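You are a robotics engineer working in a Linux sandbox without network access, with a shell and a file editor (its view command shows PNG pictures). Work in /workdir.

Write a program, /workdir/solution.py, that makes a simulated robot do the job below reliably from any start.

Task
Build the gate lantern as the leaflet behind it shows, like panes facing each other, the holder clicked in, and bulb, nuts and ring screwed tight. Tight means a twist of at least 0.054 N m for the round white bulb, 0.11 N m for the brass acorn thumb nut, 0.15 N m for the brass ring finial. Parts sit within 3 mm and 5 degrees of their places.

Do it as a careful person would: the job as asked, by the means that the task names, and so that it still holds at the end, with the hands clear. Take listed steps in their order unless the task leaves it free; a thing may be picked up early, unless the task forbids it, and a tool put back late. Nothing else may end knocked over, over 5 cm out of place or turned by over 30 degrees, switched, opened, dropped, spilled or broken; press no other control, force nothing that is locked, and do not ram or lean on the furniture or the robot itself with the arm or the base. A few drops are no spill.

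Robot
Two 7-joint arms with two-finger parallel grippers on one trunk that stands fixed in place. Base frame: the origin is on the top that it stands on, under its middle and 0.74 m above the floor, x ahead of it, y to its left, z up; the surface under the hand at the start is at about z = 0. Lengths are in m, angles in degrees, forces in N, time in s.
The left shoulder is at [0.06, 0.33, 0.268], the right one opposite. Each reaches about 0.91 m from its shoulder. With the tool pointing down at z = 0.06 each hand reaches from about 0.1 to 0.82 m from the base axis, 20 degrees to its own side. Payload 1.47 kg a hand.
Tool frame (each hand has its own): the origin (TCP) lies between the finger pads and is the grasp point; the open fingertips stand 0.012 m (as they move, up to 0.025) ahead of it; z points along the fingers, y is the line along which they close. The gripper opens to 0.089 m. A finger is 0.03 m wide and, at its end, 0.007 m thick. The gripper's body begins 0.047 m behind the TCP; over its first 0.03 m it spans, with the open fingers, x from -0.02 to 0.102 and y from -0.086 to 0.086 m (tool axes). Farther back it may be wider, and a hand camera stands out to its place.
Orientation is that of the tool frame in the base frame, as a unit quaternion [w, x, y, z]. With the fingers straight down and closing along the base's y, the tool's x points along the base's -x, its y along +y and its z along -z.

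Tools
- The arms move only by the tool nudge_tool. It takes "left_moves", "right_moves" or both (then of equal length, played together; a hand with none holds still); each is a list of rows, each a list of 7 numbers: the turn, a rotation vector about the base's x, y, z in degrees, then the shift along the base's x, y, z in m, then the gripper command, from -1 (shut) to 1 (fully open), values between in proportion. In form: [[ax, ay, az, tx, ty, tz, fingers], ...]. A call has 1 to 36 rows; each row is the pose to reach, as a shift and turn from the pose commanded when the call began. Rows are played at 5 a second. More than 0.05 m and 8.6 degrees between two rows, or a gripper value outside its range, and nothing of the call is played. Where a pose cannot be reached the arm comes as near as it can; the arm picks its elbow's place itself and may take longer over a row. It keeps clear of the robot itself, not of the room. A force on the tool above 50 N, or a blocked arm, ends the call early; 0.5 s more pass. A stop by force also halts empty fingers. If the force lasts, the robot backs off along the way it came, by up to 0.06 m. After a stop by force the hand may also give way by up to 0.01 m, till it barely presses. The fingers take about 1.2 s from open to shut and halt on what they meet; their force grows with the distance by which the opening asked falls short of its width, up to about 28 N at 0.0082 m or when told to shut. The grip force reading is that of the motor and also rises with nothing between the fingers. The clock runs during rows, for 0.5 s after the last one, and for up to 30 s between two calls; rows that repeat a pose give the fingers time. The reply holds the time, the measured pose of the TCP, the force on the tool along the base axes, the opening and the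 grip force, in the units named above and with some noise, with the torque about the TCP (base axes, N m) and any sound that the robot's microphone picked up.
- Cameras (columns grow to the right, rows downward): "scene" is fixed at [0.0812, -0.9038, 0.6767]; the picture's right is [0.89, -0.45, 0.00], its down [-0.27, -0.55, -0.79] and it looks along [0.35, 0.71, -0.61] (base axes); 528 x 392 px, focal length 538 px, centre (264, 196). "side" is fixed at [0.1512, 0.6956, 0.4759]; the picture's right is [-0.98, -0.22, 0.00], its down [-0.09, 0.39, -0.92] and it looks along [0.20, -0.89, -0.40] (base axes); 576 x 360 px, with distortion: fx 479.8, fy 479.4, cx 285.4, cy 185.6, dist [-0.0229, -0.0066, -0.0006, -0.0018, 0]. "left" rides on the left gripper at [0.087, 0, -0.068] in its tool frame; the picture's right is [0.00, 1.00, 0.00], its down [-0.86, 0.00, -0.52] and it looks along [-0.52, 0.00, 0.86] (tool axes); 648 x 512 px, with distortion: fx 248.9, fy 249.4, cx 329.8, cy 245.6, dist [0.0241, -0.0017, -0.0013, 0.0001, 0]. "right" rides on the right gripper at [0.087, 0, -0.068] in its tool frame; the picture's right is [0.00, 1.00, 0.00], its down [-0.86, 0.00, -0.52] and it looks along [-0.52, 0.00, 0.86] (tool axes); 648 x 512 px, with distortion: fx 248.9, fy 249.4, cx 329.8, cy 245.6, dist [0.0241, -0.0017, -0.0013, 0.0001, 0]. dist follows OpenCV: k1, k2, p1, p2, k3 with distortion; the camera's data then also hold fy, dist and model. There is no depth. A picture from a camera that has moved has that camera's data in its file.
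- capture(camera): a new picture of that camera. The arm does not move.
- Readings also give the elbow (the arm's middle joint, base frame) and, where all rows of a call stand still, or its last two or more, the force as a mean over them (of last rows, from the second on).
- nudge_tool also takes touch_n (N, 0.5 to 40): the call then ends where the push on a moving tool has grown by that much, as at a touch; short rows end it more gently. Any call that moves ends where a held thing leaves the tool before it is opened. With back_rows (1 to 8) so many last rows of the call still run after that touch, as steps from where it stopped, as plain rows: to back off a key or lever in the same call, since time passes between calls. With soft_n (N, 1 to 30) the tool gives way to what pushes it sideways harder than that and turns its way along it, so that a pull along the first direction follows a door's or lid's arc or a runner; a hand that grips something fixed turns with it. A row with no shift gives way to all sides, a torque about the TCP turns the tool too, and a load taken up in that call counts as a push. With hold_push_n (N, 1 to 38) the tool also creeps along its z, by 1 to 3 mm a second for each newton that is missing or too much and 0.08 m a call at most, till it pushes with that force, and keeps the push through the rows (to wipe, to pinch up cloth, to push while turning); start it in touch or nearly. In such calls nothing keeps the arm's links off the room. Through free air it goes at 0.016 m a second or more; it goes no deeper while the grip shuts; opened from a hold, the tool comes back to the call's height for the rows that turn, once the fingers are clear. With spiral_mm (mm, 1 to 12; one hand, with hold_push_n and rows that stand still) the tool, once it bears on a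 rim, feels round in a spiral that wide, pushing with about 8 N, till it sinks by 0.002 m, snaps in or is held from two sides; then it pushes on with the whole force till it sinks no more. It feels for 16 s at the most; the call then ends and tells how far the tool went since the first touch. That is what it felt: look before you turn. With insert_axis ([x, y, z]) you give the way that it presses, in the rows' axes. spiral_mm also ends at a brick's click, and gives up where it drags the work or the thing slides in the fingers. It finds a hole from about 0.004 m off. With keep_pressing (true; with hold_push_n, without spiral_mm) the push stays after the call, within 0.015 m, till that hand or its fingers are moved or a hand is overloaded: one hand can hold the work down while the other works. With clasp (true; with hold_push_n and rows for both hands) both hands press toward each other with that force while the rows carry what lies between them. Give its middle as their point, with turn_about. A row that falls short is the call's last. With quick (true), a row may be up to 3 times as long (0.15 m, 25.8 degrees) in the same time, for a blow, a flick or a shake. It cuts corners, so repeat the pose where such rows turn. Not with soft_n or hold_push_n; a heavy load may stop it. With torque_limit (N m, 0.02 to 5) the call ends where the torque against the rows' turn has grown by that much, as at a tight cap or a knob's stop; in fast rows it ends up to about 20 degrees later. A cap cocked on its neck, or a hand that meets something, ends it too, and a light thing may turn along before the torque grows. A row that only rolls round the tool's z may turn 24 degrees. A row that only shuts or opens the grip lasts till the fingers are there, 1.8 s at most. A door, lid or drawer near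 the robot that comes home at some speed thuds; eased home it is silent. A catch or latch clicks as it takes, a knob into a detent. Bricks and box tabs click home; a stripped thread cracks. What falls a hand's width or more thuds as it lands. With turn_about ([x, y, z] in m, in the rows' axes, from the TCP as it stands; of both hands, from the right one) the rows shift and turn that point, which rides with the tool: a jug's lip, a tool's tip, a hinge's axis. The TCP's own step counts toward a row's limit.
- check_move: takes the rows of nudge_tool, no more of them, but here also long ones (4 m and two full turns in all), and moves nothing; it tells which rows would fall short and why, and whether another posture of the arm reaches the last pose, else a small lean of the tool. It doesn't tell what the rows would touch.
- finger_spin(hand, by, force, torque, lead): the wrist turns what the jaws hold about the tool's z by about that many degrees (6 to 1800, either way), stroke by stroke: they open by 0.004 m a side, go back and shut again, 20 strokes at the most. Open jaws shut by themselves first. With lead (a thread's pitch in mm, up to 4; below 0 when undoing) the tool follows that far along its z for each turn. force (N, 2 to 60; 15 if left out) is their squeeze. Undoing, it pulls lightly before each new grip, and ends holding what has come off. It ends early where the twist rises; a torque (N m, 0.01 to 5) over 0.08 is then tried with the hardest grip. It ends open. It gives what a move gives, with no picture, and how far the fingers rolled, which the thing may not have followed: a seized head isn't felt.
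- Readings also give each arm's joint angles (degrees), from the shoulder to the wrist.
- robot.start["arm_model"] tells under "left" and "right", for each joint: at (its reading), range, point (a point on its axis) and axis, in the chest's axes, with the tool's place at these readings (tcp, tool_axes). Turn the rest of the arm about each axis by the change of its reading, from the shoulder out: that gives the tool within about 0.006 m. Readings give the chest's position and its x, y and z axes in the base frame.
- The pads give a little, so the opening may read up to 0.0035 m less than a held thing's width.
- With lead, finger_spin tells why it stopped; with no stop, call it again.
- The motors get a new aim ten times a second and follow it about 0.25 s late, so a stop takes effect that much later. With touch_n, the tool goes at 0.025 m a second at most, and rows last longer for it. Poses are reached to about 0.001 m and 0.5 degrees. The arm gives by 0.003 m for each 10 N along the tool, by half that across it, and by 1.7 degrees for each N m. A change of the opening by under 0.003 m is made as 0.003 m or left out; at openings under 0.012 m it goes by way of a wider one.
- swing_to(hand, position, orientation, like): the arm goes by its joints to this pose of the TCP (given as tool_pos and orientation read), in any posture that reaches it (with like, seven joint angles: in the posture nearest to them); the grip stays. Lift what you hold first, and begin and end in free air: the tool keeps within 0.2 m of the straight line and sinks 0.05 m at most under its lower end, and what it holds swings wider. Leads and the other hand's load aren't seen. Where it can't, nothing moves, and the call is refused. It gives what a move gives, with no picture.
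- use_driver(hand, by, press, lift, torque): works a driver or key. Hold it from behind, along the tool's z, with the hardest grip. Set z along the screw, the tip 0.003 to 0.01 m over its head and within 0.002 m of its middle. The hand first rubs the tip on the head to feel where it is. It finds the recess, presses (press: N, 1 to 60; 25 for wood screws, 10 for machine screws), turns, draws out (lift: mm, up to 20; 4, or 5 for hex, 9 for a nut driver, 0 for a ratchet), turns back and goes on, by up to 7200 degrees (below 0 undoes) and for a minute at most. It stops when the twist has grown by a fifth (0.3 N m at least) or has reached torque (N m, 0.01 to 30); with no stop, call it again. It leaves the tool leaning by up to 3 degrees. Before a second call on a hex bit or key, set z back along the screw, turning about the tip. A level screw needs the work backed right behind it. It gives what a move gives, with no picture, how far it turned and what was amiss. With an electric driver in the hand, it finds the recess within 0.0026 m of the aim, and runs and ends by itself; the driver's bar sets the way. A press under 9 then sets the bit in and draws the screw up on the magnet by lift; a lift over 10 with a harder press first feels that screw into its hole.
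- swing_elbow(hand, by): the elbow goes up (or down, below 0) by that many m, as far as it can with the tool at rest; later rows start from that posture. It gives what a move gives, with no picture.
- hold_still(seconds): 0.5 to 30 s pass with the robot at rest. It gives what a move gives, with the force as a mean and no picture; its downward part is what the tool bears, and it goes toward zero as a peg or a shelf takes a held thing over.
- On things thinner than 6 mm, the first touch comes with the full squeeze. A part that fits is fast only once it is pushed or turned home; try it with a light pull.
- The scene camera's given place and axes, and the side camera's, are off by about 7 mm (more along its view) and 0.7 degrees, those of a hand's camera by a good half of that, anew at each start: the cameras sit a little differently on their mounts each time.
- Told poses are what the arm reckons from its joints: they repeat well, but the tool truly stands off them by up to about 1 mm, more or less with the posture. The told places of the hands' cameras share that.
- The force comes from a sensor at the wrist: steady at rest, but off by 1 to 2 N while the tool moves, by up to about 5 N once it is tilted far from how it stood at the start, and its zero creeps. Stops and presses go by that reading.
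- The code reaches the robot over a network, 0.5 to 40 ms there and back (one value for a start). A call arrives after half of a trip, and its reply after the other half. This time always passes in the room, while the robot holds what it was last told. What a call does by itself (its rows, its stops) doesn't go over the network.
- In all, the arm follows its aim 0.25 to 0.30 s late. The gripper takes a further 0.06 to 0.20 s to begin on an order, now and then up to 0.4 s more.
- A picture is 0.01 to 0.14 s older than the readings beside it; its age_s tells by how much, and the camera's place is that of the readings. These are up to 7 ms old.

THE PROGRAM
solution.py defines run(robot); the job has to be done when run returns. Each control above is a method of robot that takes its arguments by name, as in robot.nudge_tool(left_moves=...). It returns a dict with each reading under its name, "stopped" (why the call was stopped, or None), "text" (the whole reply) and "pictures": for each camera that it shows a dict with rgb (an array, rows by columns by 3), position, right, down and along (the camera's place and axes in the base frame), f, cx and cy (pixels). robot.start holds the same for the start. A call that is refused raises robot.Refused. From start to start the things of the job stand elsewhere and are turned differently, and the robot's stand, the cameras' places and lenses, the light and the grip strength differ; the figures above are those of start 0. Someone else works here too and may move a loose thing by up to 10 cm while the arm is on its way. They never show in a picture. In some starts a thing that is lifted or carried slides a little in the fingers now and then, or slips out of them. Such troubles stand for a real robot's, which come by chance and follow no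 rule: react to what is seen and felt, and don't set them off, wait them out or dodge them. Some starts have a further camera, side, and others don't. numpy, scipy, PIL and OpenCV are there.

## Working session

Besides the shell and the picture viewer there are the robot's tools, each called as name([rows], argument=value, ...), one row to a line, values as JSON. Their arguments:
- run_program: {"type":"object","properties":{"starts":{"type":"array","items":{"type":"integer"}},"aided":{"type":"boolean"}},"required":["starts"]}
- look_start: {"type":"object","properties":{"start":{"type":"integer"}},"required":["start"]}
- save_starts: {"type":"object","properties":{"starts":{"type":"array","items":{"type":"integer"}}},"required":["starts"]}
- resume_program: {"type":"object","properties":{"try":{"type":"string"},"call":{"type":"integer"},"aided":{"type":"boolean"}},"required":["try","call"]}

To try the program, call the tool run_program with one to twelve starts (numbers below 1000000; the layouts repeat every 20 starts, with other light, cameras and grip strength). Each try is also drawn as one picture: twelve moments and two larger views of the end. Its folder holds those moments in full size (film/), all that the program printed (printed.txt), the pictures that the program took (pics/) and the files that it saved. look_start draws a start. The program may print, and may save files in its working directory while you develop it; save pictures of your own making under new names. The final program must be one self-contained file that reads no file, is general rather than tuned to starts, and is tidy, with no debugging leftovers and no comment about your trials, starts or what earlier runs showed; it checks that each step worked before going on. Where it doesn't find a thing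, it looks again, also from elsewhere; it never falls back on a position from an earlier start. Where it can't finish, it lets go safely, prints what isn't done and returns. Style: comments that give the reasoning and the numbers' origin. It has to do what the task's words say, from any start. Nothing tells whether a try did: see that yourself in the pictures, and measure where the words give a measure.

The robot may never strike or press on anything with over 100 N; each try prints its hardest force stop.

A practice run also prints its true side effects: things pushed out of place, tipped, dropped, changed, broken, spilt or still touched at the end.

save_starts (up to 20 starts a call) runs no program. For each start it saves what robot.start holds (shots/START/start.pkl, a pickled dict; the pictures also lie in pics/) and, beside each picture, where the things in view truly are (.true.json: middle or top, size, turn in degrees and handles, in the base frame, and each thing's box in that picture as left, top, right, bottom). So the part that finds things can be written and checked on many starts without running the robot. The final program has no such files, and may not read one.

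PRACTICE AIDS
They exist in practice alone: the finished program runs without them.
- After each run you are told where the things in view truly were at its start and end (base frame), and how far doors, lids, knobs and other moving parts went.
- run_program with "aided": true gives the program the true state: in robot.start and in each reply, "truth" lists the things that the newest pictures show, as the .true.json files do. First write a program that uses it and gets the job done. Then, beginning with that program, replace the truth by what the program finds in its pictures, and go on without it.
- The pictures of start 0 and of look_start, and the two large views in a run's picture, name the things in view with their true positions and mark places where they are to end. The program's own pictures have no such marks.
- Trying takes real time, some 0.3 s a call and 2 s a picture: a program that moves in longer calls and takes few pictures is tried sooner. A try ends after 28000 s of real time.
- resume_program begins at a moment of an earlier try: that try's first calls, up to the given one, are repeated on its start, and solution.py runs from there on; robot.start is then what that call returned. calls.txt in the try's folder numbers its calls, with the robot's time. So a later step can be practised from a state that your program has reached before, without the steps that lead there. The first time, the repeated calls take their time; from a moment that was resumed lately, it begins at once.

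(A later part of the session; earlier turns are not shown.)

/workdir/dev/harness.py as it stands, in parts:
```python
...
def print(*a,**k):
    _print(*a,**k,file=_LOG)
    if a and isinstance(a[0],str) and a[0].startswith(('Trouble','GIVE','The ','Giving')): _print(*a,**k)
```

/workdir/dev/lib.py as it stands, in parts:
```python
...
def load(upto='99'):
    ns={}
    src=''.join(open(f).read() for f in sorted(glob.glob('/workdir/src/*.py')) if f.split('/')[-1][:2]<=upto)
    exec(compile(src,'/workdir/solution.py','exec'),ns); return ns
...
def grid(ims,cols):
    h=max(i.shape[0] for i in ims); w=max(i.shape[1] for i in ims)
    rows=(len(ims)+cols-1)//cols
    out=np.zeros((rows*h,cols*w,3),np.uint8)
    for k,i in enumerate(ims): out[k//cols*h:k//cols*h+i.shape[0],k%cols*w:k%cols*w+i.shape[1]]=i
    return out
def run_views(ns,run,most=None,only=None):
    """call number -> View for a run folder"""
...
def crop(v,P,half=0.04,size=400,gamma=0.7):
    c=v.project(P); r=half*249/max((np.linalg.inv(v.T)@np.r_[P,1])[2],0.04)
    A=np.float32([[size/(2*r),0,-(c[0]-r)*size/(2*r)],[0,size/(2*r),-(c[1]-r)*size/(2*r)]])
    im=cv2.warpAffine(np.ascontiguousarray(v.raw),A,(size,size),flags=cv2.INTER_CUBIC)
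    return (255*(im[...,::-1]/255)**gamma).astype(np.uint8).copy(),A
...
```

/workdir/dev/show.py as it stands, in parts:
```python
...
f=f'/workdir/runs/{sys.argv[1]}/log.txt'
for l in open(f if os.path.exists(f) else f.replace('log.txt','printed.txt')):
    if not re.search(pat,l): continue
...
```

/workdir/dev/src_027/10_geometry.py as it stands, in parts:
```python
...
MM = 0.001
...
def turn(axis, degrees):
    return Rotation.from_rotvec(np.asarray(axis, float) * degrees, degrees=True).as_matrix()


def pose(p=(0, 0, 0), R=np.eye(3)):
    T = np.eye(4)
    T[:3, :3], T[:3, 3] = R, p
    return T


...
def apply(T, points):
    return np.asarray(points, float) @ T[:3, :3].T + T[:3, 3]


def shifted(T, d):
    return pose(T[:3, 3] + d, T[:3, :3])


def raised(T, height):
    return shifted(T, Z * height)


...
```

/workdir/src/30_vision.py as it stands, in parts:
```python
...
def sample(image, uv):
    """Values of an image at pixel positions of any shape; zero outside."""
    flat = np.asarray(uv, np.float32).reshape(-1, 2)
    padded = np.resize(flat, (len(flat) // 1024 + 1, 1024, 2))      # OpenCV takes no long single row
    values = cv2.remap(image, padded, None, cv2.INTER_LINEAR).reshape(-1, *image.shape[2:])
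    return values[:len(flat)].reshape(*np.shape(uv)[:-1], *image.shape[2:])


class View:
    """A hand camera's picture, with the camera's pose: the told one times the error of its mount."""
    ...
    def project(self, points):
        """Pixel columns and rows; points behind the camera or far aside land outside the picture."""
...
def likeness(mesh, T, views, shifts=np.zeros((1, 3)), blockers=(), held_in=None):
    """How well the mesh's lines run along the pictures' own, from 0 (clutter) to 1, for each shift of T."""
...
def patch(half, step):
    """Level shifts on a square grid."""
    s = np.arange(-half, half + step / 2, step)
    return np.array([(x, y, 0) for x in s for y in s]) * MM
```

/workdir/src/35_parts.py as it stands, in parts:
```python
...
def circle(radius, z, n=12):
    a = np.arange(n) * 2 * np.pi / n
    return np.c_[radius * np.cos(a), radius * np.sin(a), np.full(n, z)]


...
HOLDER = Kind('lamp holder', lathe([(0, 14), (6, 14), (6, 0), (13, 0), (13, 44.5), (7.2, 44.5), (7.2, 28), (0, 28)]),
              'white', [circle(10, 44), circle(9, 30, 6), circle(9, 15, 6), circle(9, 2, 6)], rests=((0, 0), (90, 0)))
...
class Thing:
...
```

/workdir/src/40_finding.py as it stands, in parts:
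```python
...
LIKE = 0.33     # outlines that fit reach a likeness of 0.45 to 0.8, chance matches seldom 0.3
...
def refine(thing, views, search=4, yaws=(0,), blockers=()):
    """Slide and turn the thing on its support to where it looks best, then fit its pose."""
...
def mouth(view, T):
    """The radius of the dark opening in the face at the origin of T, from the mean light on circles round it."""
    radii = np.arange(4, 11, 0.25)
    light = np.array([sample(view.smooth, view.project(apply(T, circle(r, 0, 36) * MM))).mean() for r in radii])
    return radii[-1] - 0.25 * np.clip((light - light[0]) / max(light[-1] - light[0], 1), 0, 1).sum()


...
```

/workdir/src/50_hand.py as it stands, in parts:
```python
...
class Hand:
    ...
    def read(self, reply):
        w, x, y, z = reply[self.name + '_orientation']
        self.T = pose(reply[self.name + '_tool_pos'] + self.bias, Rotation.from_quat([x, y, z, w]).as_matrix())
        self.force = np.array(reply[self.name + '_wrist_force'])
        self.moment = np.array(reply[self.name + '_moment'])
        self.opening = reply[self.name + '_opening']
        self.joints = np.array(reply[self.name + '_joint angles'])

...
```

```bash
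cd /workdir; for r in 030_start32 030_start39 030_start36 030_start37 029_start31 027_start6 027_start10 027_start16 029_start32 029_start39 029_start37; do echo == $r; grep -B1 "mouth" runs/$r/log.txt | grep -v "^--" | cut -c1-100 | paste - - ; done; sed -n '44,125p' runs/030_start32/log.txt | cut -c1-190
```

```text
== 030_start32
   [42] capture left	  mouth 7.378593921661377 0.024520448606602394
   [78] capture left	  mouth 7.292704343795776 0.6077188414314414
   [81] capture right	  mouth 7.134026527404785 0.8053175900964474
   [83] capture right	  mouth 7.032067775726318 0.5788023138259278
   [86] capture left	  mouth 6.630969047546387 0.7486739145453107
   [88] capture left	  mouth 7.574912071228027 0.5935914911940275
   [91] capture right	  mouth 6.909236431121826 0.7957233217479248
== 030_start39
   [42] capture left	  mouth 7.011585712432861 0.6418969112353614
   [45] capture right	  mouth 7.06941556930542 0.7830875693113524
   [48] capture left	  mouth 6.957143545150757 0.610392653554927
   [51] capture right	  mouth 6.71832275390625 0.8095260022761982
   [54] capture left	  mouth 7.014459609985352 0.6671750233959529
   [57] capture right	  mouth 6.96309232711792 0.7772602366129584
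== 030_start36
   [41] capture right	  mouth 6.850625038146973 0.24226125317148048
   [76] capture right	  mouth 6.791718244552612 0.6883177200580174
   [79] capture left	  mouth 6.7017927169799805 0.6725874064770462
   [82] capture right	  mouth 6.935748338699341 0.7381727804325691
   [85] capture left	  mouth 6.518863677978516 0.6707213839868673
   [88] capture right	  mouth 6.1241278648376465 0.5907178854517592
   [91] capture left	  mouth 6.442714214324951 0.6360113775263022
== 030_start37
   [42] capture left	  mouth 7.013020038604736 0.6027488282068003
   [45] capture right	  mouth 6.24235725402832 0.5622615649051965
== 029_start31
   [40] capture left	  mouth 6.809433698654175 0.7123904553109827
   [43] capture right	  mouth 7.320874452590942 0.7650088485859486
   [46] capture left	  mouth 7.739531755447388 0.3251308948871471
   [82] capture left	  mouth 6.816848516464233 0.6679030514253116
   [85] capture right	  mouth 6.470807075500488 0.7844243078672278
   [88] capture left	  mouth 10.75 0.39540171750846126
   [91] capture right	  mouth 6.667156219482422 0.8054131273482366
== 027_start6
== 027_start10
== 027_start16
== 029_start32
== 029_start39
== 029_start37
   [40] capture left	  mouth 7.0665082931518555 0.6773839306699411
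   [43] capture right	  mouth 6.395488739013672 0.5810667053817916
== SEAT 0 lamp holder
   [40] t=103.5 nudge r 23  p=[300.0, -468.4, 300.4] F=[0.2, -0.3, 0.1] Mz=0.0 w=88.8/0.1 j=[-2, -44, -20, 139, -14, 83, -15] ez=0.51 
   [41] t=107.2 nudge l 16  p=[221.8, 25.8, 75.9] F=[-0.1, 0.3, 0.1] Mz=0.0 w=50.1/0.0 j=[97, -9, -36, 153, -9, 34, -26] ez=0.56 
   [42] capture left
  mouth 7.378593921661377 0.024520448606602394
Trouble: the lamp holder is not where it was.
   [43] t=108.5 nudge l 1  p=[221.7, 26.5, 76.0] F=[0.0, -0.1, 0.1] Mz=0.0 w=58.0/0.1 j=[97, -9, -36, 154, -9, 34, -26] ez=0.56 
   [44] t=109.8 nudge l 4  p=[222.0, 25.6, 105.8] F=[-0.2, 0.3, 0.1] Mz=0.0 w=58.0/0.1 j=[95, -14, -34, 152, -12, 41, -23] ez=0.56 
   [45] t=113.6 nudge l 15  p=[300.4, 471.0, 300.5] F=[0.0, 0.3, 0.1] Mz=0.0 w=58.0/0.1 j=[37, -61, -40, 136, -35, 97, 10] ez=0.44 
   [46] t=115.5 nudge r 3  p=[398.2, -401.6, 259.8] F=[0.0, -0.6, 0.1] Mz=0.0 w=88.8/0.0 j=[5, -26, -15, 136, -7, 70, -6] ez=0.55 
   [47] capture right
   [48] t=118.5 nudge r 12  p=[249.6, -280.1, 260.4] F=[0.3, -0.5, 0.1] Mz=0.01 w=88.8/0.1 j=[32, -62, -11, 155, -10, 86, -63] ez=0.45 
   [49] capture right
   [50] t=121.5 nudge r 12  p=[399.8, -219.9, 260.4] F=[0.6, -1.0, 0.0] Mz=0.0 w=88.8/0.0 j=[12, -23, 6, 134, 2, 69, 16] ez=0.56 
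   [51] capture right
   [52] t=124.5 nudge r 12  p=[449.2, -120.6, 260.2] F=[-0.3, -0.7, -0.1] Mz=-0.01 w=88.8/0.2 j=[25, -6, 3, 118, 0, 68, -62] ez=0.56 
   [53] capture right
   [54] t=128.4 nudge r 12  p=[400.7, -18.7, 260.0] F=[-0.2, -0.4, 0.3] Mz=0.0 w=88.8/0.0 j=[27, -3, 15, 114, 1, 68, 42] ez=0.56 
   [55] capture right
   [56] t=132.0 nudge r 11  p=[299.9, -468.7, 300.1] F=[0.0, -0.5, 0.2] Mz=0.0 w=88.8/0.1 j=[8, -46, -26, 139, -18, 85, -9] ez=0.51 
   [57] t=133.2 nudge l 3  p=[400.9, 400.7, 260.3] F=[-0.2, 0.0, 0.2] Mz=0.01 w=88.8/0.1 j=[53, -43, -50, 133, -32, 80, 18] ez=0.50 
   [58] capture left
   [59] t=136.3 nudge l 12  p=[250.5, 279.9, 260.3] F=[0.1, 0.3, 0.1] Mz=0.0 w=88.8/0.1 j=[70, -75, -31, 152, -30, 99, -34] ez=0.39 
   [60] capture left
   [61] t=139.3 nudge l 12  p=[401.1, 219.8, 261.1] F=[0.0, 0.2, -0.3] Mz=0.0 w=88.8/0.1 j=[60, -28, -35, 133, -17, 72, 34] ez=0.55 
   [62] capture left
   [63] t=142.3 nudge l 12  p=[450.9, 121.0, 261.0] F=[0.2, 0.3, 0.2] Mz=0.0 w=88.8/0.0 j=[88, -11, -56, 118, -10, 69, -54] ez=0.56 
   [64] capture left
   [65] t=145.3 nudge l 12  p=[400.9, 19.9, 260.1] F=[-0.2, 0.3, -0.1] Mz=0.01 w=88.8/0.3 j=[82, -3, -38, 114, -2, 68, 44] ez=0.56 
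   [66] capture left
   [67] t=152.9 nudge l 11  p=[301.1, 470.3, 300.6] F=[0.1, -0.1, 0.3] Mz=0.0 w=88.8/0.3 j=[49, -70, -42, 135, -41, 105, 19] ez=0.41 
   [68] t=156.7 nudge r 12  p=[300.0, -104.5, 189.5] F=[0.1, -0.4, 0.4] Mz=0.01 w=88.8/0.0 j=[0, -33, 40, 147, 24, 62, 115] ez=0.54 
   [69] capture right
   [70] t=159.7 nudge r 12  p=[300.2, -104.2, 188.8] F=[0.1, -0.2, 0.1] Mz=0.0 w=88.8/0.0 j=[18, -27, 24, 147, 12, 59, 35] ez=0.55 
   [71] capture right
   [72] t=162.7 nudge r 12  p=[300.1, -103.7, 189.1] F=[0.1, 0.1, 0.0] Mz=0.0 w=88.8/0.0 j=[34, -25, 9, 148, 4, 57, -49] ez=0.56 
   [73] capture right
   [74] t=165.7 nudge r 12  p=[300.1, -104.4, 189.0] F=[0.3, -0.6, 0.1] Mz=0.01 w=88.8/0.0 j=[50, -25, -6, 148, -3, 58, -132] ez=0.56 
   [75] capture right
  on guide lamp holder [ 1.9 -2.  13.1] 1.2 0.1
  stock [('top ', 0.75), ('roof', 0.62), ('post', 0.62), ('post', 0.62), ('post', 0.61), ('post', 0.55), ('rain', 0.76), ('ambe', 0.72), ('ambe', 0.68), ('bulb', 0.7), ('opal', 0.7), ('opal'
STATE 0_75 at call 75
== SEAT 0 lamp holder
   [76] t=188.0 nudge r 23  p=[299.6, -470.2, 300.9] F=[-0.3, 0.2, 0.0] Mz=0.0 w=88.8/0.0 j=[-17, -41, -10, 139, -7, 81, -23] ez=0.52 
   [77] t=192.0 nudge l 13  p=[286.6, 43.1, 100.7] F=[0.2, 0.2, 0.3] Mz=0.0 w=50.1/0.0 j=[90, -10, -39, 148, -9, 39, 38] ez=0.56 
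   [78] capture left
  mouth 7.292704343795776 0.6077188414314414
   [79] t=195.4 nudge l 13  p=[300.7, 470.6, 300.5] F=[0.1, -0.2, -0.1] Mz=-0.01 w=50.1/0.0 j=[49, -71, -42, 135, -41, 105, 20] ez=0.40 
   [80] t=200.6 nudge r 23  p=[285.7, 42.4, 101.5] F=[-0.3, 0.0, 0.4] Mz=0.01 w=50.1/0.1 j=[43, 5, 16, 135, -2, 41, -100] ez=0.56 
   [81] capture right
  mouth 7.134026527404785 0.8053175900964474
   [82] t=206.2 nudge r 25  p=[284.3, 42.7, 99.7] F=[-0.1, -0.5, 0.0] Mz=0.01 w=50.1/0.1 j=[36, 5, 23, 134, -3, 41, 52] ez=0.56 
   [83] capture right
  mouth 7.032067775726318 0.5788023138259278
   [84] t=209.9 nudge r 15  p=[300.4, -469.9, 300.6] F=[-0.3, -0.4, 0.0] Mz=0.0 w=50.1/0.0 j=[12, -47, -29, 138, -21, 86, -7] ez=0.50 
   [85] t=215.5 nudge l 25  p=[287.9, 42.4, 101.4] F=[0.1, 0.0, 0.3] Mz=0.01 w=50.1/0.1 j=[138, -64, -80, 142, -66, 75, -72] ez=0.41 
   [86] capture left
  mouth 6.630969047546387 0.7486739145453107
   [87] t=220.7 nudge l 23  p=[285.2, 42.9, 85.8] F=[-0.1, -0.2, 0.2] Mz=0.0 w=50.1/0.1 j=[132, -28, -82, 146, -40, 46, 32] ez=0.53 
   [88] capture left
  mouth 7.574912071228027 0.5935914911940275
   [89] t=224.2 nudge l 14  p=[300.6, 470.6, 299.5] F=[-0.1, 0.0, 0.2] Mz=0.01 w=50.1/0.1 j=[59, -80, -42, 134, -46, 114, 27] ez=0.36 
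   [90] t=229.0 nudge r 21  p=[286.3, 42.0, 85.3] F=[-0.1, -0.4, 0.3] Mz=0.0 w=50.1/0.1 j=[66, 7, -7, 135, 2, 39, -72] ez=0.55 
   [91] capture right
  mouth 6.909236431121826 0.7957233217479248
  grip left 4.0 3.0 0.0 makeshift 31 12 [20.2 -0.  30.7] [ 0. -0. -1.] [ 0.01 -0.02  1.  ]
   [92] t=241.9 nudge r 21  p=[298.9, -469.5, 300.5] F=[0.1, -0.1, -0.1] Mz=0.0 w=50.1/0.0 j=[13, -48, -29, 138, -22, 86, -6] ez=0.50 
   [93] t=245.3 nudge l 14  p=[295.5, 38.6, 74.7] F=[0.1, -0.5, 0.1] Mz=0.0 w=38.7/0.1 j=[130, -10, -81, 148, -17, 35, 44] ez=0.56 
   [94] capture left
  seen [-1.5 -0.  -0.1] [-0.1 -0.2  0.1] 0.52
  grip left 4.8 3.0 0.0 makeshift 31 12 [20.2 -0.  30.7] [ 0. -0. -1.] [ 0.01 -0.02  1.  ]
   [95] t=254.3 nudge l 3  p=[295.2, 39.5, 71.8] F=[-0.2, -0.1, 0.1] Mz=0.0 w=38.7/0.1 j=[131, -9, -82, 148, -16, 34, 43] ez=0.56 
   [96] t=256.1 nudge l 6 {'touch_n': 4.0} p=[295.1, 39.5, 45.4] F=[0.1, 0.1, 0.5] Mz=0.0 w=38.7/0.1 j=[156, -11, -108, 148, -21, 30, 47] ez=0.55 
   [97] t=257.2 nudge l 1  p=[295.1, 39.5, 45.4] F=[-0.1, -0.1, 0.8] Mz=0.0 w=26.0/22.2 j=[156, -11, -108, 148, -21, 30, 47] ez=0.55 
   [98] t=258.6 nudge l 4  p=[294.4, 39.6, 74.8] F=[0.0, -0.1, -0.2] Mz=-0.01 w=26.0/22.8 j=[128, -10, -78, 148, -16, 35, 43] ez=0.56 
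   [99] t=261.2 nudge l 10  p=[220.8, 12.5, 80.6] F=[0.1, 0.1, 0.0] Mz=0.0 w=26.0/22.9 j=[122, -12, -60, 151, -17, 36, 56] ez=0.56 
   [100] t=264.9 nudge l 19 {'touch_n': 3} p=[221.1, 13.1, 45.3] F=[0.1, 0.2, 1.0] Mz=-0.01 w=26.0/22.7 j=[128, 0, -64, 153, 0, 27, 43] ez=0.56 stopped in row 16: TOUCH
   [101] t=265.8 nudge l 1  p=[220.0, 12.7, 45.1] F=[0.2, -0.3, 0.3] Mz=-0.01 w=38.0/0.0 j=[128, 0, -64, 153, 0, 27, 43] ez=0.56 
   [102] t=267.0 nudge l 3  p=[220.3, 12.9, 75.0] F=[-0.3, 0.1, 0.1] Mz=-0.01 w=38.0/0.0 j=[122, -10, -60, 152, -16, 34, 55] ez=0.56 
  grip left 6.0 3.0 0.01  45 12 [17.8 -0.   8.9] [ 0. -0. -1.] [ 0.01 -0.    1.  ]
   [103] t=273.7 nudge l 9  p=[199.2, 19.9, 74.6] F=[-0.1, 0.2, 0.1] Mz=-0.01 w=38.0/0.1 j=[122, -14, -58, 154, -20, 36, 60] ez=0.56 
   [104] capture leftgrep: runs/027_start6/log.txt: No such file or directory
grep: runs/027_start10/log.txt: No such file or directory
grep: runs/027_start16/log.txt: No such file or directory
```

```bash
cd /workdir/dev; cat > t1.py <<'E'
from lib import *
import pickle
ns=load(); globals().update({k:ns[k] for k in ('Thing','HOLDER','refine','apply')})
ims=[]
for run,calls,st in (('030_start32',[78,81,83,86,88,91],'0_75'),('030_start39',[42,45,48,51,54,57],'0_39')):
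    V=run_views(ns,run,only=calls)
    S=pickle.load(open(f'../runs/{run}/state_{st}.pkl','rb'))
    T=[T for k,T in S['site']['loose'] if k=='lamp holder'][0]
    th=Thing(HOLDER,T)
    for n in calls: ims.append(crop(V[n],th.middle,0.04,330)[0])
cv2.imwrite('../v/a.png',grid(ims,6))
E
python t1.py
```

```text
(no output)
```

View /workdir/v/a.png

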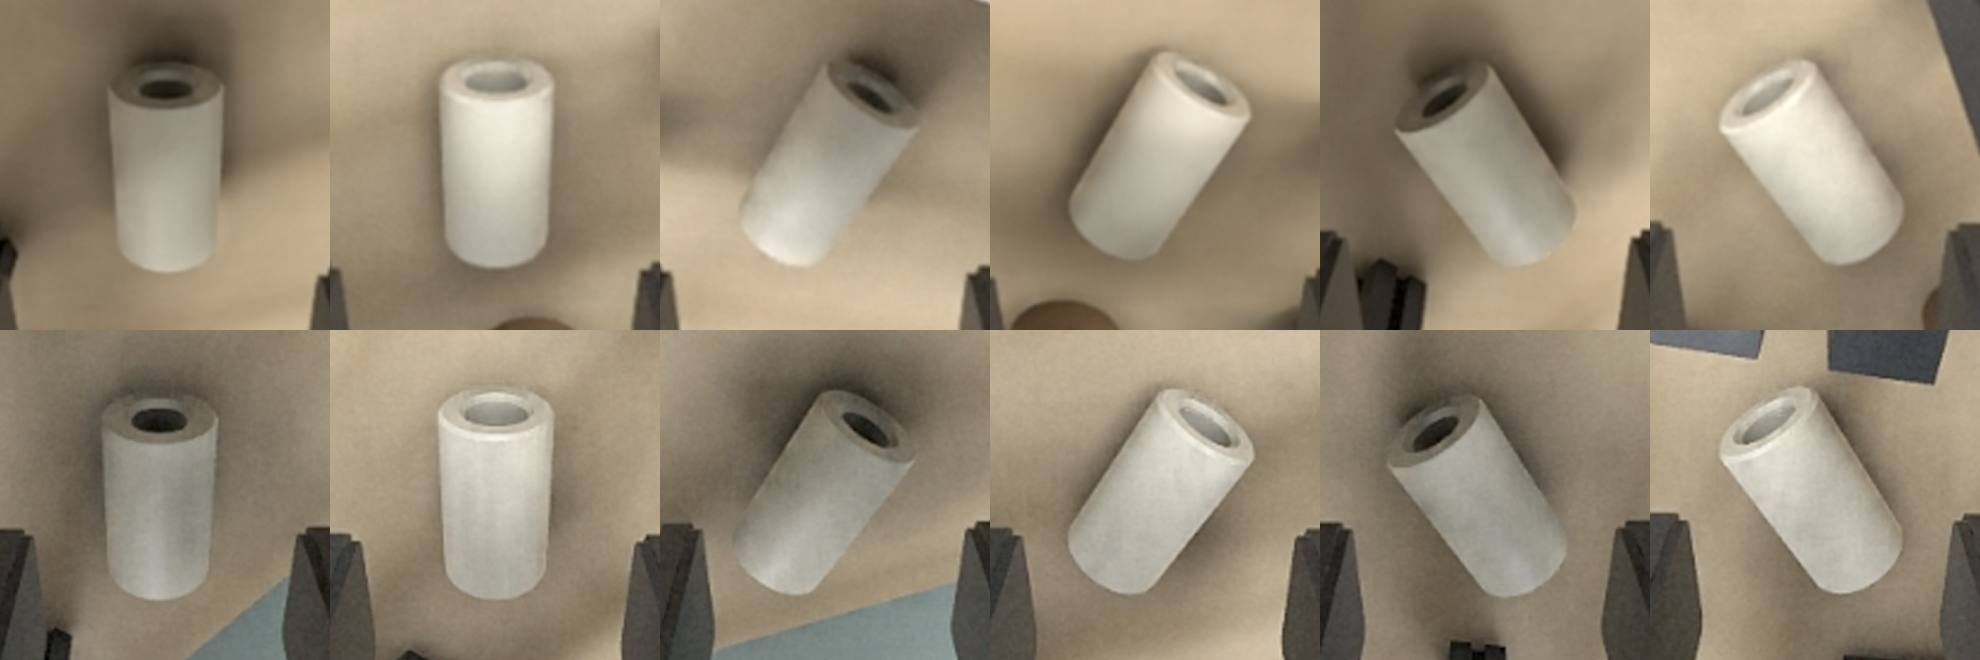

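```bash
cd /workdir/dev; for r in 027_start6 027_start10 027_start16; do grep -B1 mouth ../runs/$r/printed.txt | grep -v "^--" | cut -c1-60 | paste - -; ls ../runs/$r/*.pkl | head -3; done; cat > t2.py <<'E'
from lib import *
import pickle,re,glob,os
ns=load(); globals().update({k:v for k,v in ns.items() if k not in ('load','grid','crop')})
data=[]
for run in ['030_start32','030_start39','030_start36','030_start37','029_start31','029_start37','027_start6','027_start10','027_start16']:
    f=f'../runs/{run}/log.txt'
    if not os.path.exists(f): f=f.replace('log.txt','printed.txt')
    L=open(f).read().split('\n')
    calls=[int(re.search(r'\[(\d+)\]',L[i-1]).group(1)) for i,l in enumerate(L) if l.startswith('  mouth')]
    V=run_views(ns,run,only=calls)
    sts=sorted((int(re.findall(r'(\d+)\.pkl',f)[0]),f) for f in glob.glob(f'../runs/{run}/state_0_*.pkl'))
    for n in calls:
        if n not in V: continue
        st=[f for m,f in sts if m<n]
        if not st: continue
        S=pickle.load(open(st[-1],'rb'))
        T=[T for k,T in S['site']['loose'] if k=='lamp holder'][0]
        v=V[n]
        if (v.eye-Thing(HOLDER,T).middle)@T[:3,2]>0: T=T@pose(Z*HOLDER.height,turn(Y,180))
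        data.append((run,n,v,T))
pickle.dump([(r,n,{k:x for k,x in v.__dict__.items()},T) for r,n,v,T in data],open('mouths.pkl','wb'))
print(len(data))
E
python t2.py
```

```text
   [40] capture left	  mouth 5.747196197509766 0.6533889854663933
   [43] capture right	  mouth 6.835001707077026 0.6878759407248725
../runs/027_start6/looks.pkl
../runs/027_start6/state_0_38.pkl
../runs/027_start6/state_1_81.pkl
   [40] capture left	  mouth 7.093283414840698 0.714355659905488
   [43] capture right	  mouth 6.072680950164795 0.41313292311392813
../runs/027_start10/looks.pkl
../runs/027_start10/state_0_38.pkl
../runs/027_start10/state_10_238.pkl
   [41] capture right	  mouth 7.2866363525390625 0.6557543517795626
   [44] capture left	  mouth 5.929211139678955 0.7033479399168872
../runs/027_start16/looks.pkl
../runs/027_start16/state_0_38.pkl
../runs/027_start16/state_10_327.pkl
37
```

```bash
cd /workdir/dev; cat > t3.py <<'E'
from lib import *
import pickle
ns=load(); globals().update({k:v for k,v in ns.items() if k not in ('load','grid','crop')})
def mouth2(view,T):
    radii=np.arange(4,9.6,0.25); shifts=patch(2.5,0.25)
    circles=apply(T,np.array([circle(r,0,36) for r in radii])*MM)
    light=sample(view.smooth,view.project(circles+shifts[:,None,None])).mean(3)
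    rise=np.sqrt(np.maximum(light[:,4:]-light[:,:-4],0)).mean(2)
    i,j=np.unravel_index(rise.argmax(),rise.shape)
    return radii[j+2],rise.max(),shifts[i]
ims=[]
for run,n,d,T in pickle.load(open('mouths.pkl','rb')):
    v=View.__new__(View); v.__dict__.update(d)
    s=refine(Thing(HOLDER,T),[v],5,(-4,-2,0,2,4))
    if s.merit<LIKE: continue
    r,q,sh=mouth2(v,s.T)
    print(run,n,round(s.merit,2),'old',round(mouth(v,s.T),2),'new',r,round(q,1),(sh/MM).round(1))
    im,A=crop(v,s.T[:3,3],0.018,240)
    for uv in v.project(apply(shifted(s.T,sh),circle(r,0,24)*MM)):
        u,w=A@np.r_[uv,1]; cv2.circle(im,(int(round(u*16)),int(round(w*16))),14,(0,0,255),-1,cv2.LINE_AA,4)
    cv2.putText(im,f'{run[4:]} {n} {r}',(3,14),0,0.5,(255,0,0),1); ims.append(im)
cv2.imwrite('../v/a.png',grid(ims,8))
E
python t3.py
```

```text
030_start32 78 0.61 old 7.29 new 5.75 3.6 [-1.8  0.5  0. ]
030_start32 81 0.79 old 7.12 new 7.0 4.3 [ 0.5 -0.2  0. ]
030_start32 83 0.57 old 6.96 new 5.5 3.4 [-1.   0.8  0. ]
030_start32 86 0.75 old 6.68 new 6.75 4.2 [ 0.5 -0.2  0. ]
030_start32 88 0.59 old 7.99 new 5.5 3.5 [-1.5  1.   0. ]
030_start32 91 0.8 old 6.93 new 6.75 4.1 [ 0.5 -0.2  0. ]
030_start39 42 0.64 old 7.01 new 6.0 5.3 [-1.   1.5  0. ]
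030_start39 45 0.78 old 7.05 new 6.75 4.5 [ 0.2 -0.2  0. ]
030_start39 48 0.61 old 6.79 new 5.75 4.4 [-1.   0.5  0. ]
030_start39 51 0.79 old 6.72 new 6.75 4.4 [ 0.  -0.2  0. ]
030_start39 54 0.66 old 7.23 new 5.75 4.5 [-1.   1.2  0. ]
030_start39 57 0.78 old 6.99 new 5.0 4.3 [-1.5 -2.2  0. ]
030_start36 76 0.69 old 6.79 new 6.5 3.4 [-0.5  0.   0. ]
030_start36 79 0.67 old 6.74 new 6.0 4.1 [0.8 1.2 0. ]
030_start36 82 0.74 old 6.93 new 6.25 3.6 [-0.2 -1.   0. ]
030_start36 85 0.68 old 6.42 new 5.5 4.0 [0.8 0.2 0. ]
030_start36 88 0.58 old 6.18 new 5.75 3.9 [-1.5  1.   0. ]
030_start36 91 0.63 old 6.53 new 6.0 4.5 [0.5 1.  0. ]
030_start37 42 0.6 old 7.01 new 6.75 3.8 [0.5 0.2 0. ]
030_start37 45 0.56 old 6.13 new 6.0 4.8 [ 0.  -0.2  0. ]
029_start31 40 0.71 old 6.81 new 5.75 4.2 [-1.8  1.   0. ]
029_start31 43 0.79 old 6.41 new 6.25 5.3 [ 0. -1.  0.]
029_start31 82 0.67 old 6.81 new 6.75 3.9 [0.  0.5 0. ]
029_start31 85 0.8 old 5.91 new 6.25 5.4 [ 0. -1.  0.]
029_start31 88 0.4 old 10.75 new 8.0 1.5 [-2.  -2.5  0. ]
029_start31 91 0.8 old 5.76 new 6.0 4.9 [-0.2 -1.   0. ]
029_start37 40 0.68 old 7.06 new 6.5 4.0 [-0.2  0.5  0. ]
029_start37 43 0.59 old 6.09 new 6.0 4.7 [ 0.  -0.5  0. ]
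027_start6 40 0.65 old 5.75 new 6.0 5.1 [0.2 0.5 0. ]
027_start6 43 0.69 old 6.77 new 6.75 5.0 [ 0.  -0.2  0. ]
027_start10 40 0.71 old 7.1 new 6.75 3.8 [0.  0.5 0. ]
027_start10 43 0.41 old 6.09 new 4.5 2.3 [ 1.8 -2.5  0. ]
027_start16 41 0.66 old 7.27 new 6.5 3.5 [-1.2  0.5  0. ]
027_start16 44 0.71 old 5.76 new 6.0 5.6 [0.5 0.2 0. ]
```

View /workdir/v/a.png

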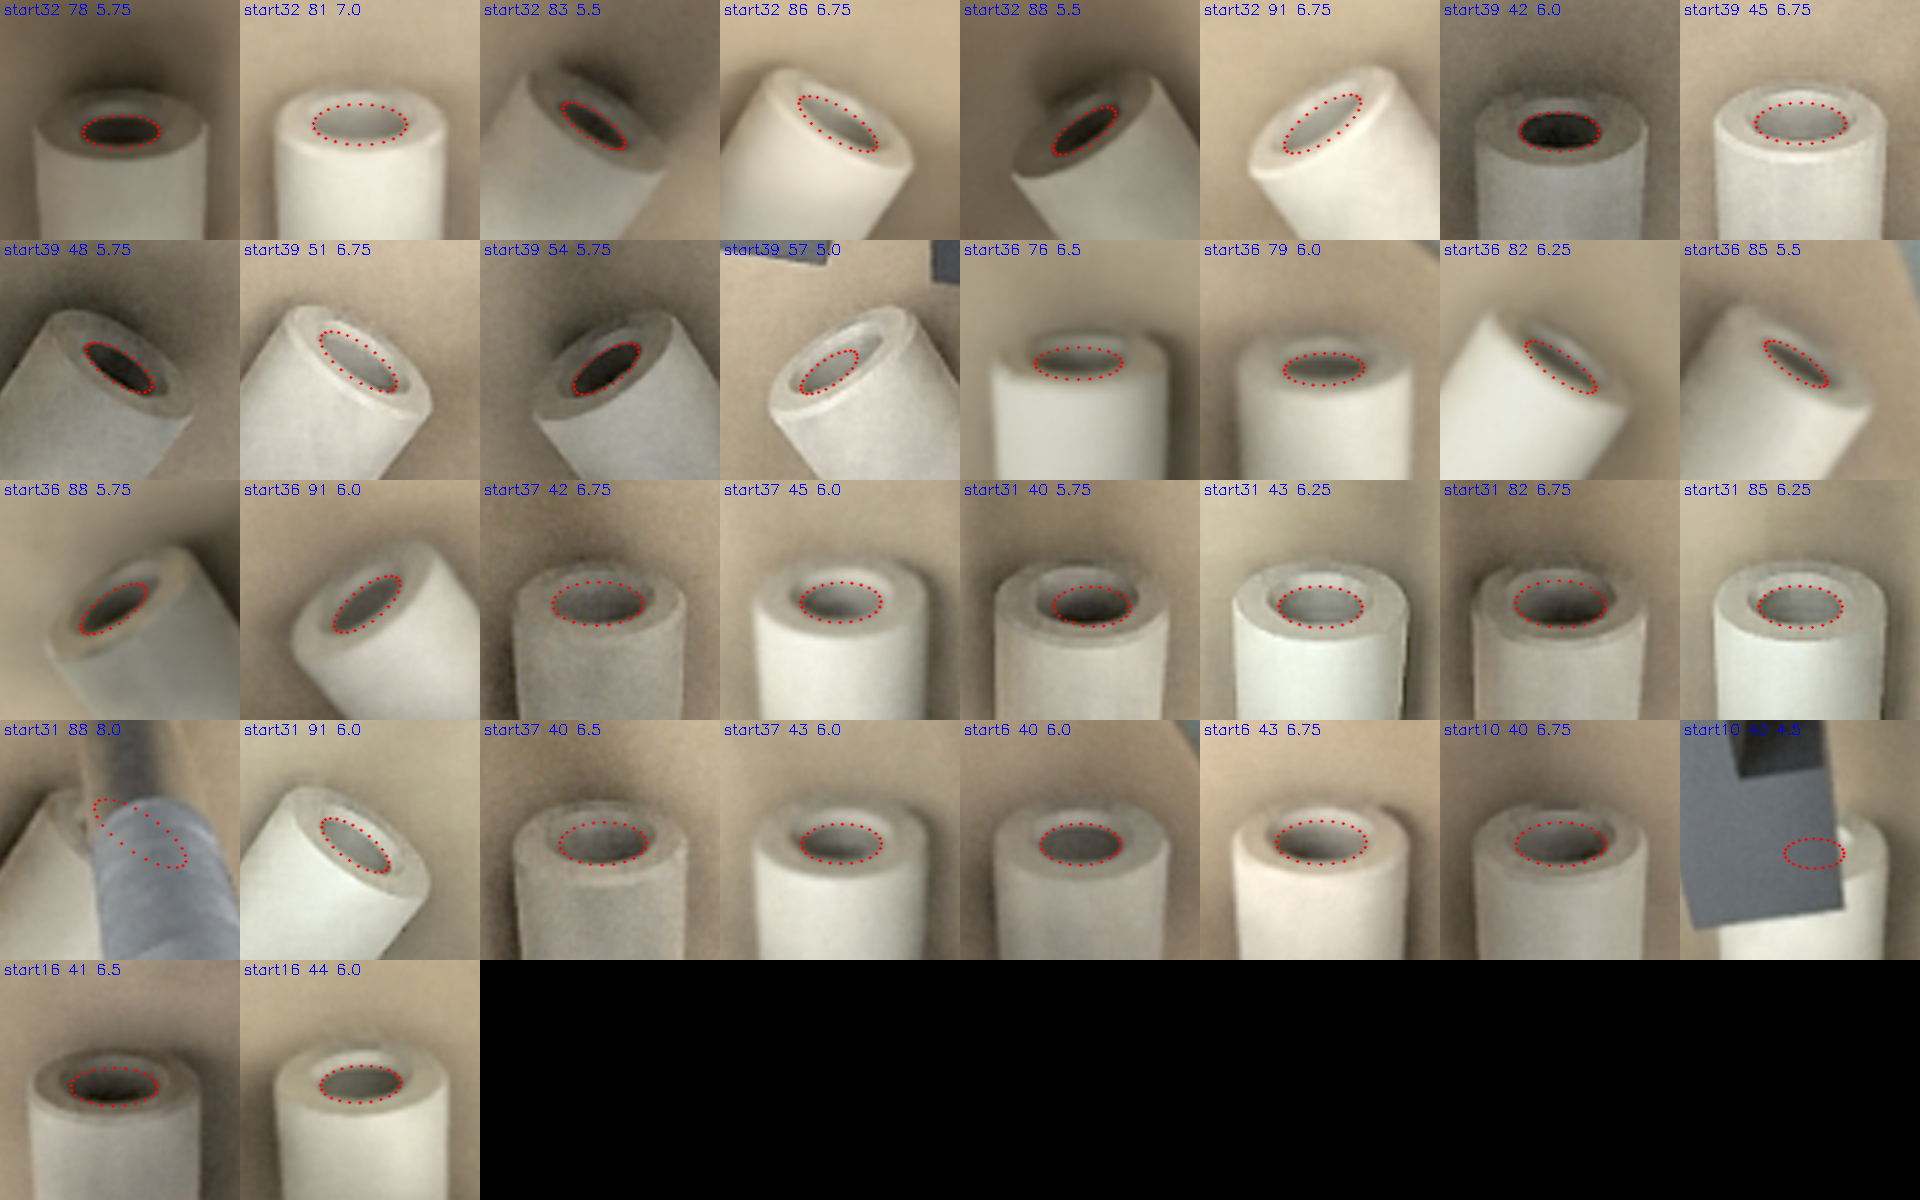

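```bash
cd /workdir/dev; cat > t2.py <<'E'
from lib import *
import pickle,re,glob,os
ns=load(); globals().update({k:v for k,v in ns.items() if k not in ('load','grid','crop')})
ims=[];data=[]
for run in ['030_start32','030_start39','030_start36','030_start37','029_start31','029_start37','027_start6','027_start10','027_start16']:
    f=f'../runs/{run}/log.txt'
    if not os.path.exists(f): f=f.replace('log.txt','printed.txt')
    L=open(f).read().split('\n')
    calls=[int(re.search(r'\[(\d+)\]',L[i-1]).group(1)) for i,l in enumerate(L) if l.startswith('  offered')][:1]
    if not calls: continue
    n=calls[0]; V=run_views(ns,run,only=range(n-4,n+16))
    ks=sorted(V); i=ks.index(n); g=V[ks[i-1]]; v=V[n]
    T=g.tool@g.load[1]
    ims.append(crop(v,apply(T,Z*0.0445),0.03,400)[0]); cv2.putText(ims[-1],run,(3,14),0,0.6,(255,0,0),1)
    data.append((run,n,v.__dict__,T))
    w=V[ks[i+1]]
    if w.load: ims.append(crop(w,apply(w.tool@w.load[1],Z*0.0445),0.03,400)[0]); data.append((run,n,w.__dict__,w.tool@w.load[1]))
    else: ims.append(ims[-1]*0)
pickle.dump(data,open('mouths2.pkl','wb'))
cv2.imwrite('../v/a.png',grid(ims[::2]+ims[1::2],5)[::1,::1])
E
python t2.py
```

```text
(no output)
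```

View /workdir/v/a.png

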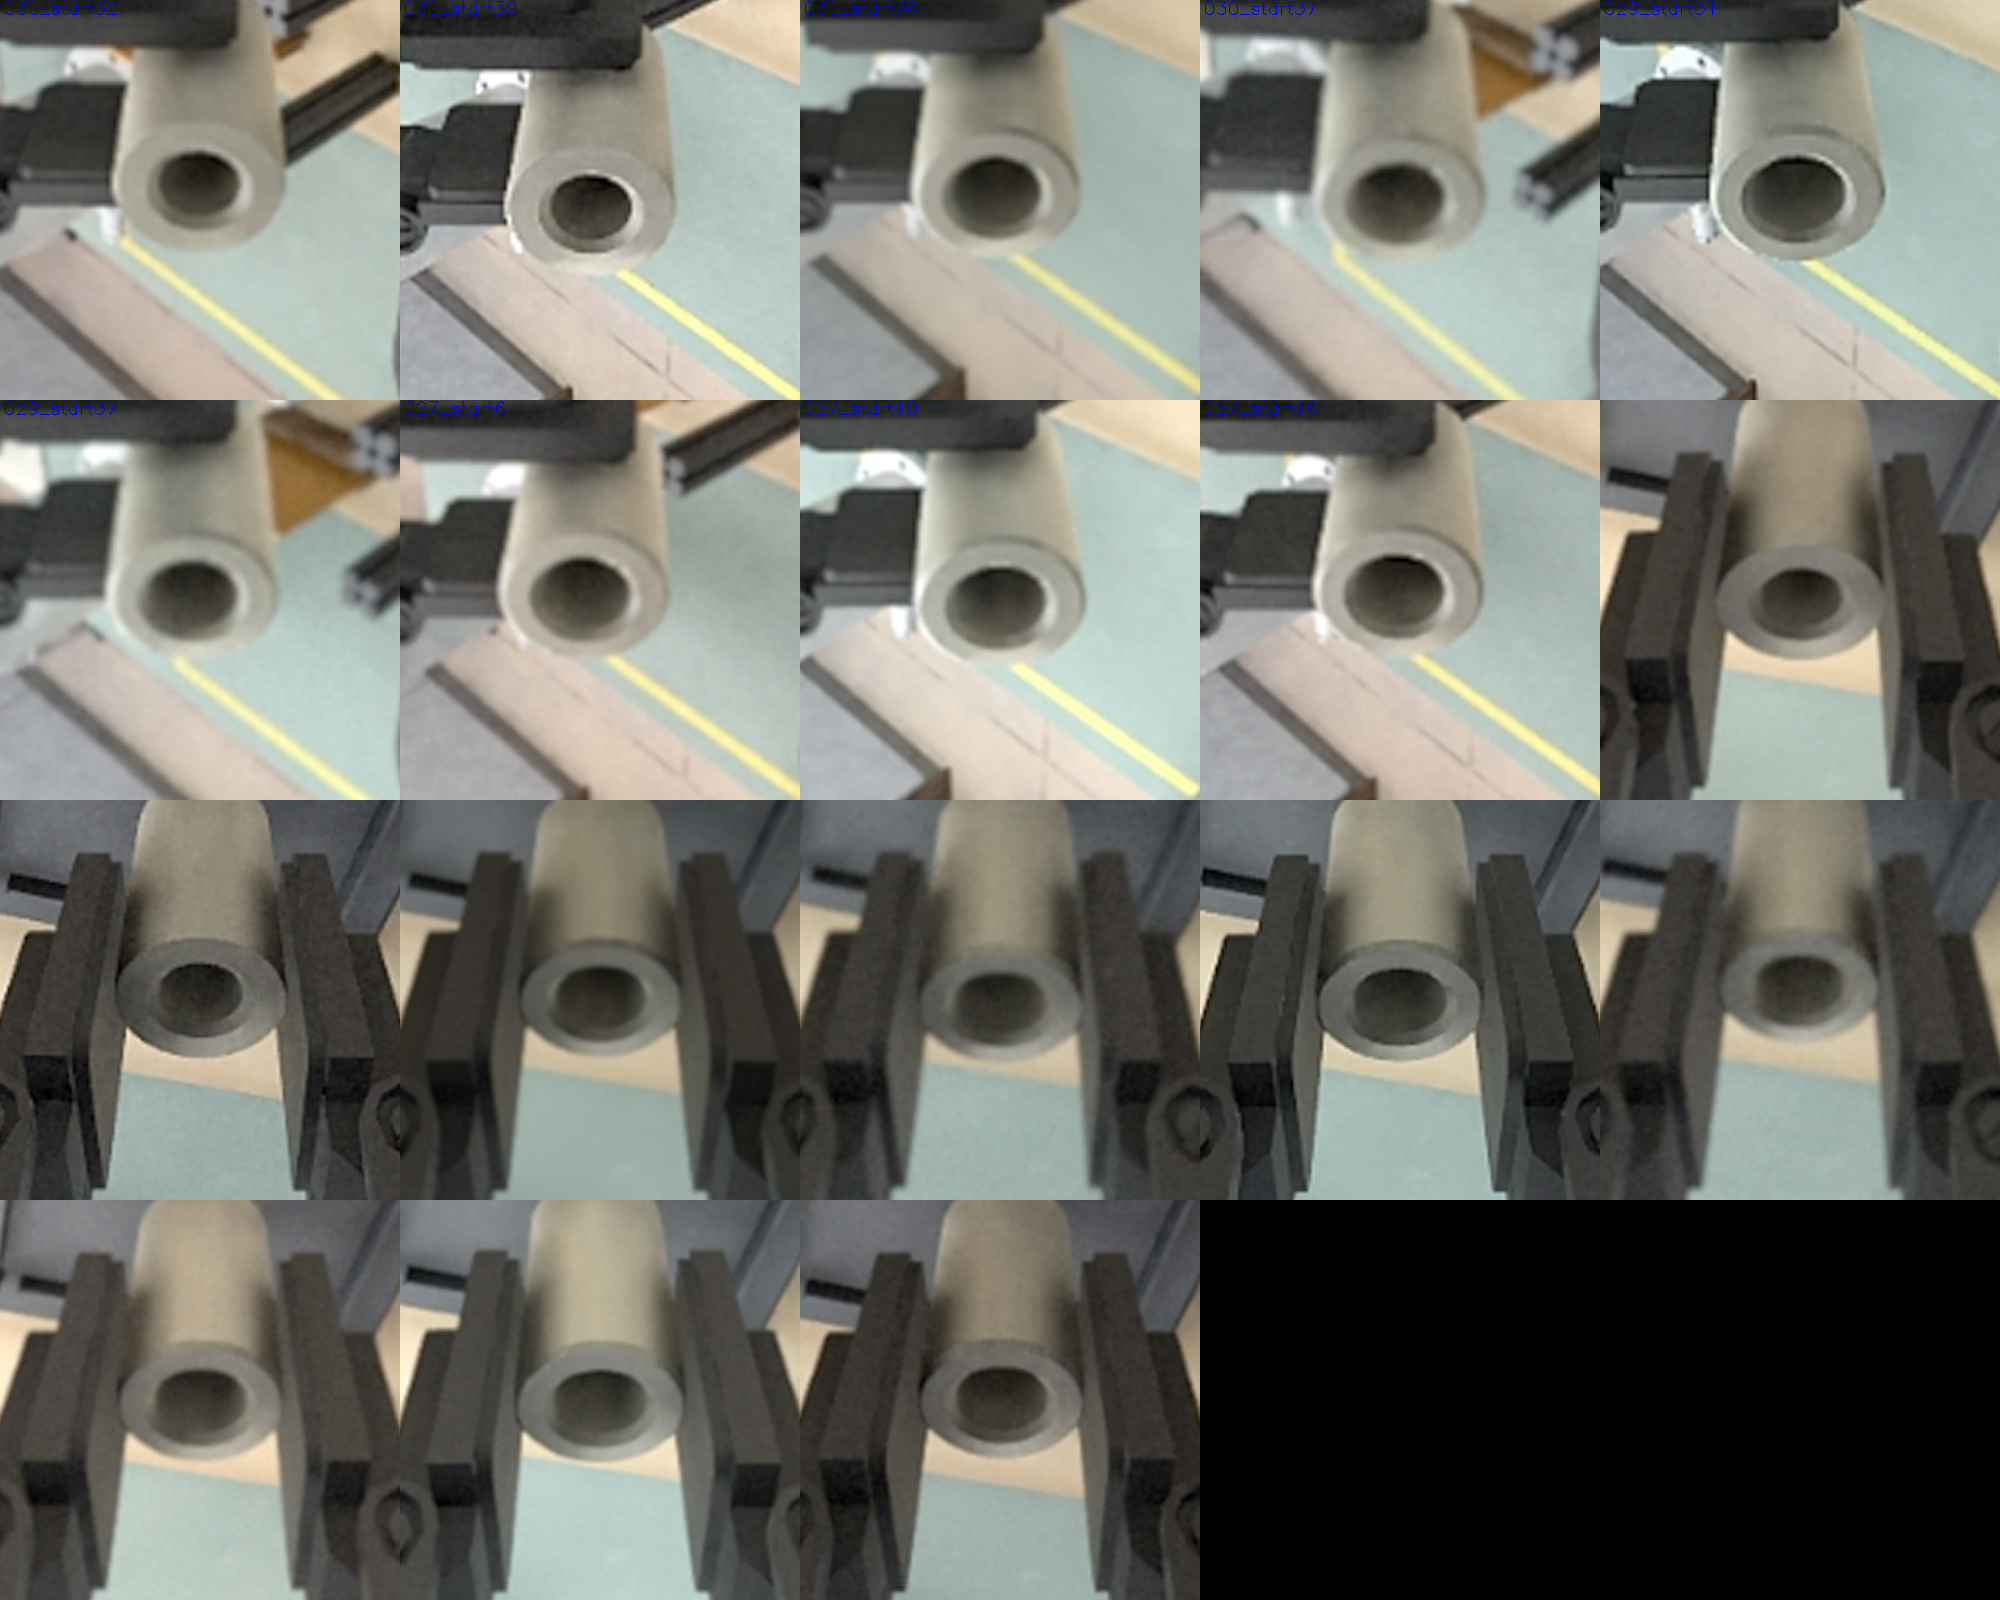

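```bash
cd /workdir/dev; cat > t3.py <<'E'
from lib import *
import pickle
ns=load(); globals().update({k:v for k,v in ns.items() if k not in ('load','grid','crop')})
def mouth2(view,T):
    radii=np.arange(4,9.6,0.125); shifts=patch(4,0.25)
    circles=np.array([circle(r,0,24) for r in radii])*MM
    light=np.log(sample(view.smooth,view.project(apply(T,circles+shifts[:,None,None]))).mean(3)+5)
    rise=np.sqrt(np.maximum(light[:,8:]-light[:,:-8],0)).mean(2)
    i,j=np.unravel_index(rise.argmax(),rise.shape)
    return radii[j+4],rise.max(),shifts[i]
for run,n,d,T in pickle.load(open('mouths2.pkl','rb')):
    v=View.__new__(View); v.__dict__.update(d)
    if not v.load:
        shifts=patch(4,1)@T[:3,:3].T
        T=shifted(T,shifts[likeness(HOLDER.mesh,T,[v],shifts).argmax()])
    r,q,sh=mouth2(v,raised(T,0)@pose(Z*0.0432))
    print(run,n,'held' if v.load else 'offer',r,round(q,2),(sh/MM).round(1))
E
python t3.py
```

```text
030_start32 112 offer 5.875 0.84 [-0.8  0.2  0. ]
030_start32 112 held 6.0 0.72 [0. 1. 0.]
030_start39 68 offer 6.125 0.95 [ 0.5 -0.2  0. ]
030_start39 68 held 6.25 0.76 [0. 0. 0.]
030_start36 102 offer 6.375 0.8 [-0.5  0.5  0. ]
030_start36 102 held 6.625 0.7 [0. 1. 0.]
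030_start37 56 offer 6.375 0.71 [0.  0.8 0. ]
030_start37 56 held 6.625 0.63 [-0.5  2.2  0. ]
029_start31 102 offer 6.875 0.82 [0.2 1.  0. ]
029_start31 102 held 7.0 0.71 [0.  1.8 0. ]
029_start37 54 offer 6.25 0.73 [0.2 0.2 0. ]
029_start37 54 held 6.25 0.64 [ 0.  -1.8  0. ]
027_start6 55 offer 7.5 0.76 [-1.2 -2.   0. ]
027_start6 55 held 6.875 0.69 [ 0.  -1.8  0. ]
027_start10 54 offer 6.625 0.75 [0.  0.5 0. ]
027_start10 54 held 7.0 0.67 [0. 2. 0.]
027_start16 55 offer 7.5 0.81 [1.  1.5 0. ]
027_start16 55 held 6.875 0.74 [-0.2  1.2  0. ]
```

```bash
cd /workdir/dev; cat > t3.py <<'E'
from lib import *
import pickle
ns=load(); globals().update({k:v for k,v in ns.items() if k not in ('load','grid','crop')})
def mouth2(view,T):
    radii=np.arange(3,11,0.5); shifts=patch(3,0.25)
    circles=np.array([circle(r,0,24) for r in radii])*MM
    light=sample(view.smooth,view.project(apply(T,circles+shifts[:,None,None]))).mean((2,3))
    i=(light[:,-6:].mean(1)-light[:,:7].mean(1)).argmax()
    L=light[i]; L=(L-L[:3].mean())/(L[-2:].mean()-L[:3].mean())
    return L,radii[-1]+0.25-0.5*np.clip(L,0,1).sum(),shifts[i]
np.set_printoptions(linewidth=200,suppress=True)
for kind in (0,1):
  for run,n,d,T in pickle.load(open('mouths2.pkl','rb')):
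    v=View.__new__(View); v.__dict__.update(d)
    if bool(v.load)!=kind: continue
    if not v.load:
        shifts=patch(4,1)@T[:3,:3].T
        T=shifted(T,shifts[likeness(HOLDER.mesh,T,[v],shifts).argmax()])
    L,r,sh=mouth2(v,raised(T,0)@pose(Z*0.0440))
    print(run,'held' if v.load else 'offer',round(r,2),(L*100).round().astype(int),(sh/MM).round(1))
E
python t3.py
```

```text
030_start32 offer 6.49 [ -1   0   2   5  10  18  28  43  64  86  98 102 101 100 100 100] [0.  0.2 0. ]
030_start39 offer 6.75 [ -1   0   1   2   7  14  22  32  49  78  98 104 100  99 100 100] [1.2 0.  0. ]
030_start36 offer 7.35 [ -1   0   1   2   4   8  12  20  33  52  73  88  95  96  98 102] [0.5 0.8 0. ]
030_start37 offer 7.37 [ -1   0   1   2   4   6  11  20  34  52  71  86  94  97  99 101] [0.5 1.  0. ]
029_start31 offer 7.42 [ -1   0   1   2   3   5   7  12  26  50  78  92  94  96  99 101] [1.  0.5 0. ]
029_start37 offer 7.29 [ -1   0   1   2   4   8  13  22  35  54  73  88  96  98  99 101] [1.  0.5 0. ]
027_start6 offer 7.21 [ -1   0   1   2   4   7  12  21  38  60  80  92  96  97  99 101] [-1.2 -0.5  0. ]
027_start10 offer 7.4 [ -1   0   1   2   4   6  10  17  28  48  71  88  96  98  99 101] [0.8 0.5 0. ]
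027_start16 offer 7.34 [ -1   0   1   2   3   6   9  16  29  52  77  93  98  98  98 102] [1.2 0.2 0. ]
030_start32 held 7.14 [  0   0   0   2   5  11  18  27  39  56  75  91  98 100 100 100] [0.2 1.5 0. ]
030_start39 held 7.05 [ -2   0   2   4   7  13  22  31  40  53  75  93 101 101 100 100] [0.2 0.8 0. ]
030_start36 held 7.52 [  0   0   0   1   3   7  13  20  30  43  61  78  92  98 100 100] [0.  1.5 0. ]
030_start37 held 7.5 [  0   0   0   2   5   9  14  21  31  45  60  77  89  97 100 100] [-0.5  2.8  0. ]
029_start31 held 7.8 [  0   0   0   1   2   4   7  13  25  43  61  71  77  88  98 102] [0.2 1.5 0. ]
029_start37 held 7.16 [ -1   0   1   4   7  11  17  26  38  55  74  89  97 100 100 100] [ 0.2 -1.   0. ]
027_start6 held 7.5 [  0   0   0   1   3   6  10  19  35  56  71  78  83  91  98 102] [ 0.  -1.5  0. ]
027_start10 held 7.5 [  0   0   1   2   4   6  10  16  32  55  73  81  84  89  97 103] [0.2 1.5 0. ]
027_start16 held 7.57 [  0   0   0   0   1   5  11  19  28  40  58  80  94  99 100 100] [0.  1.8 0. ]
```

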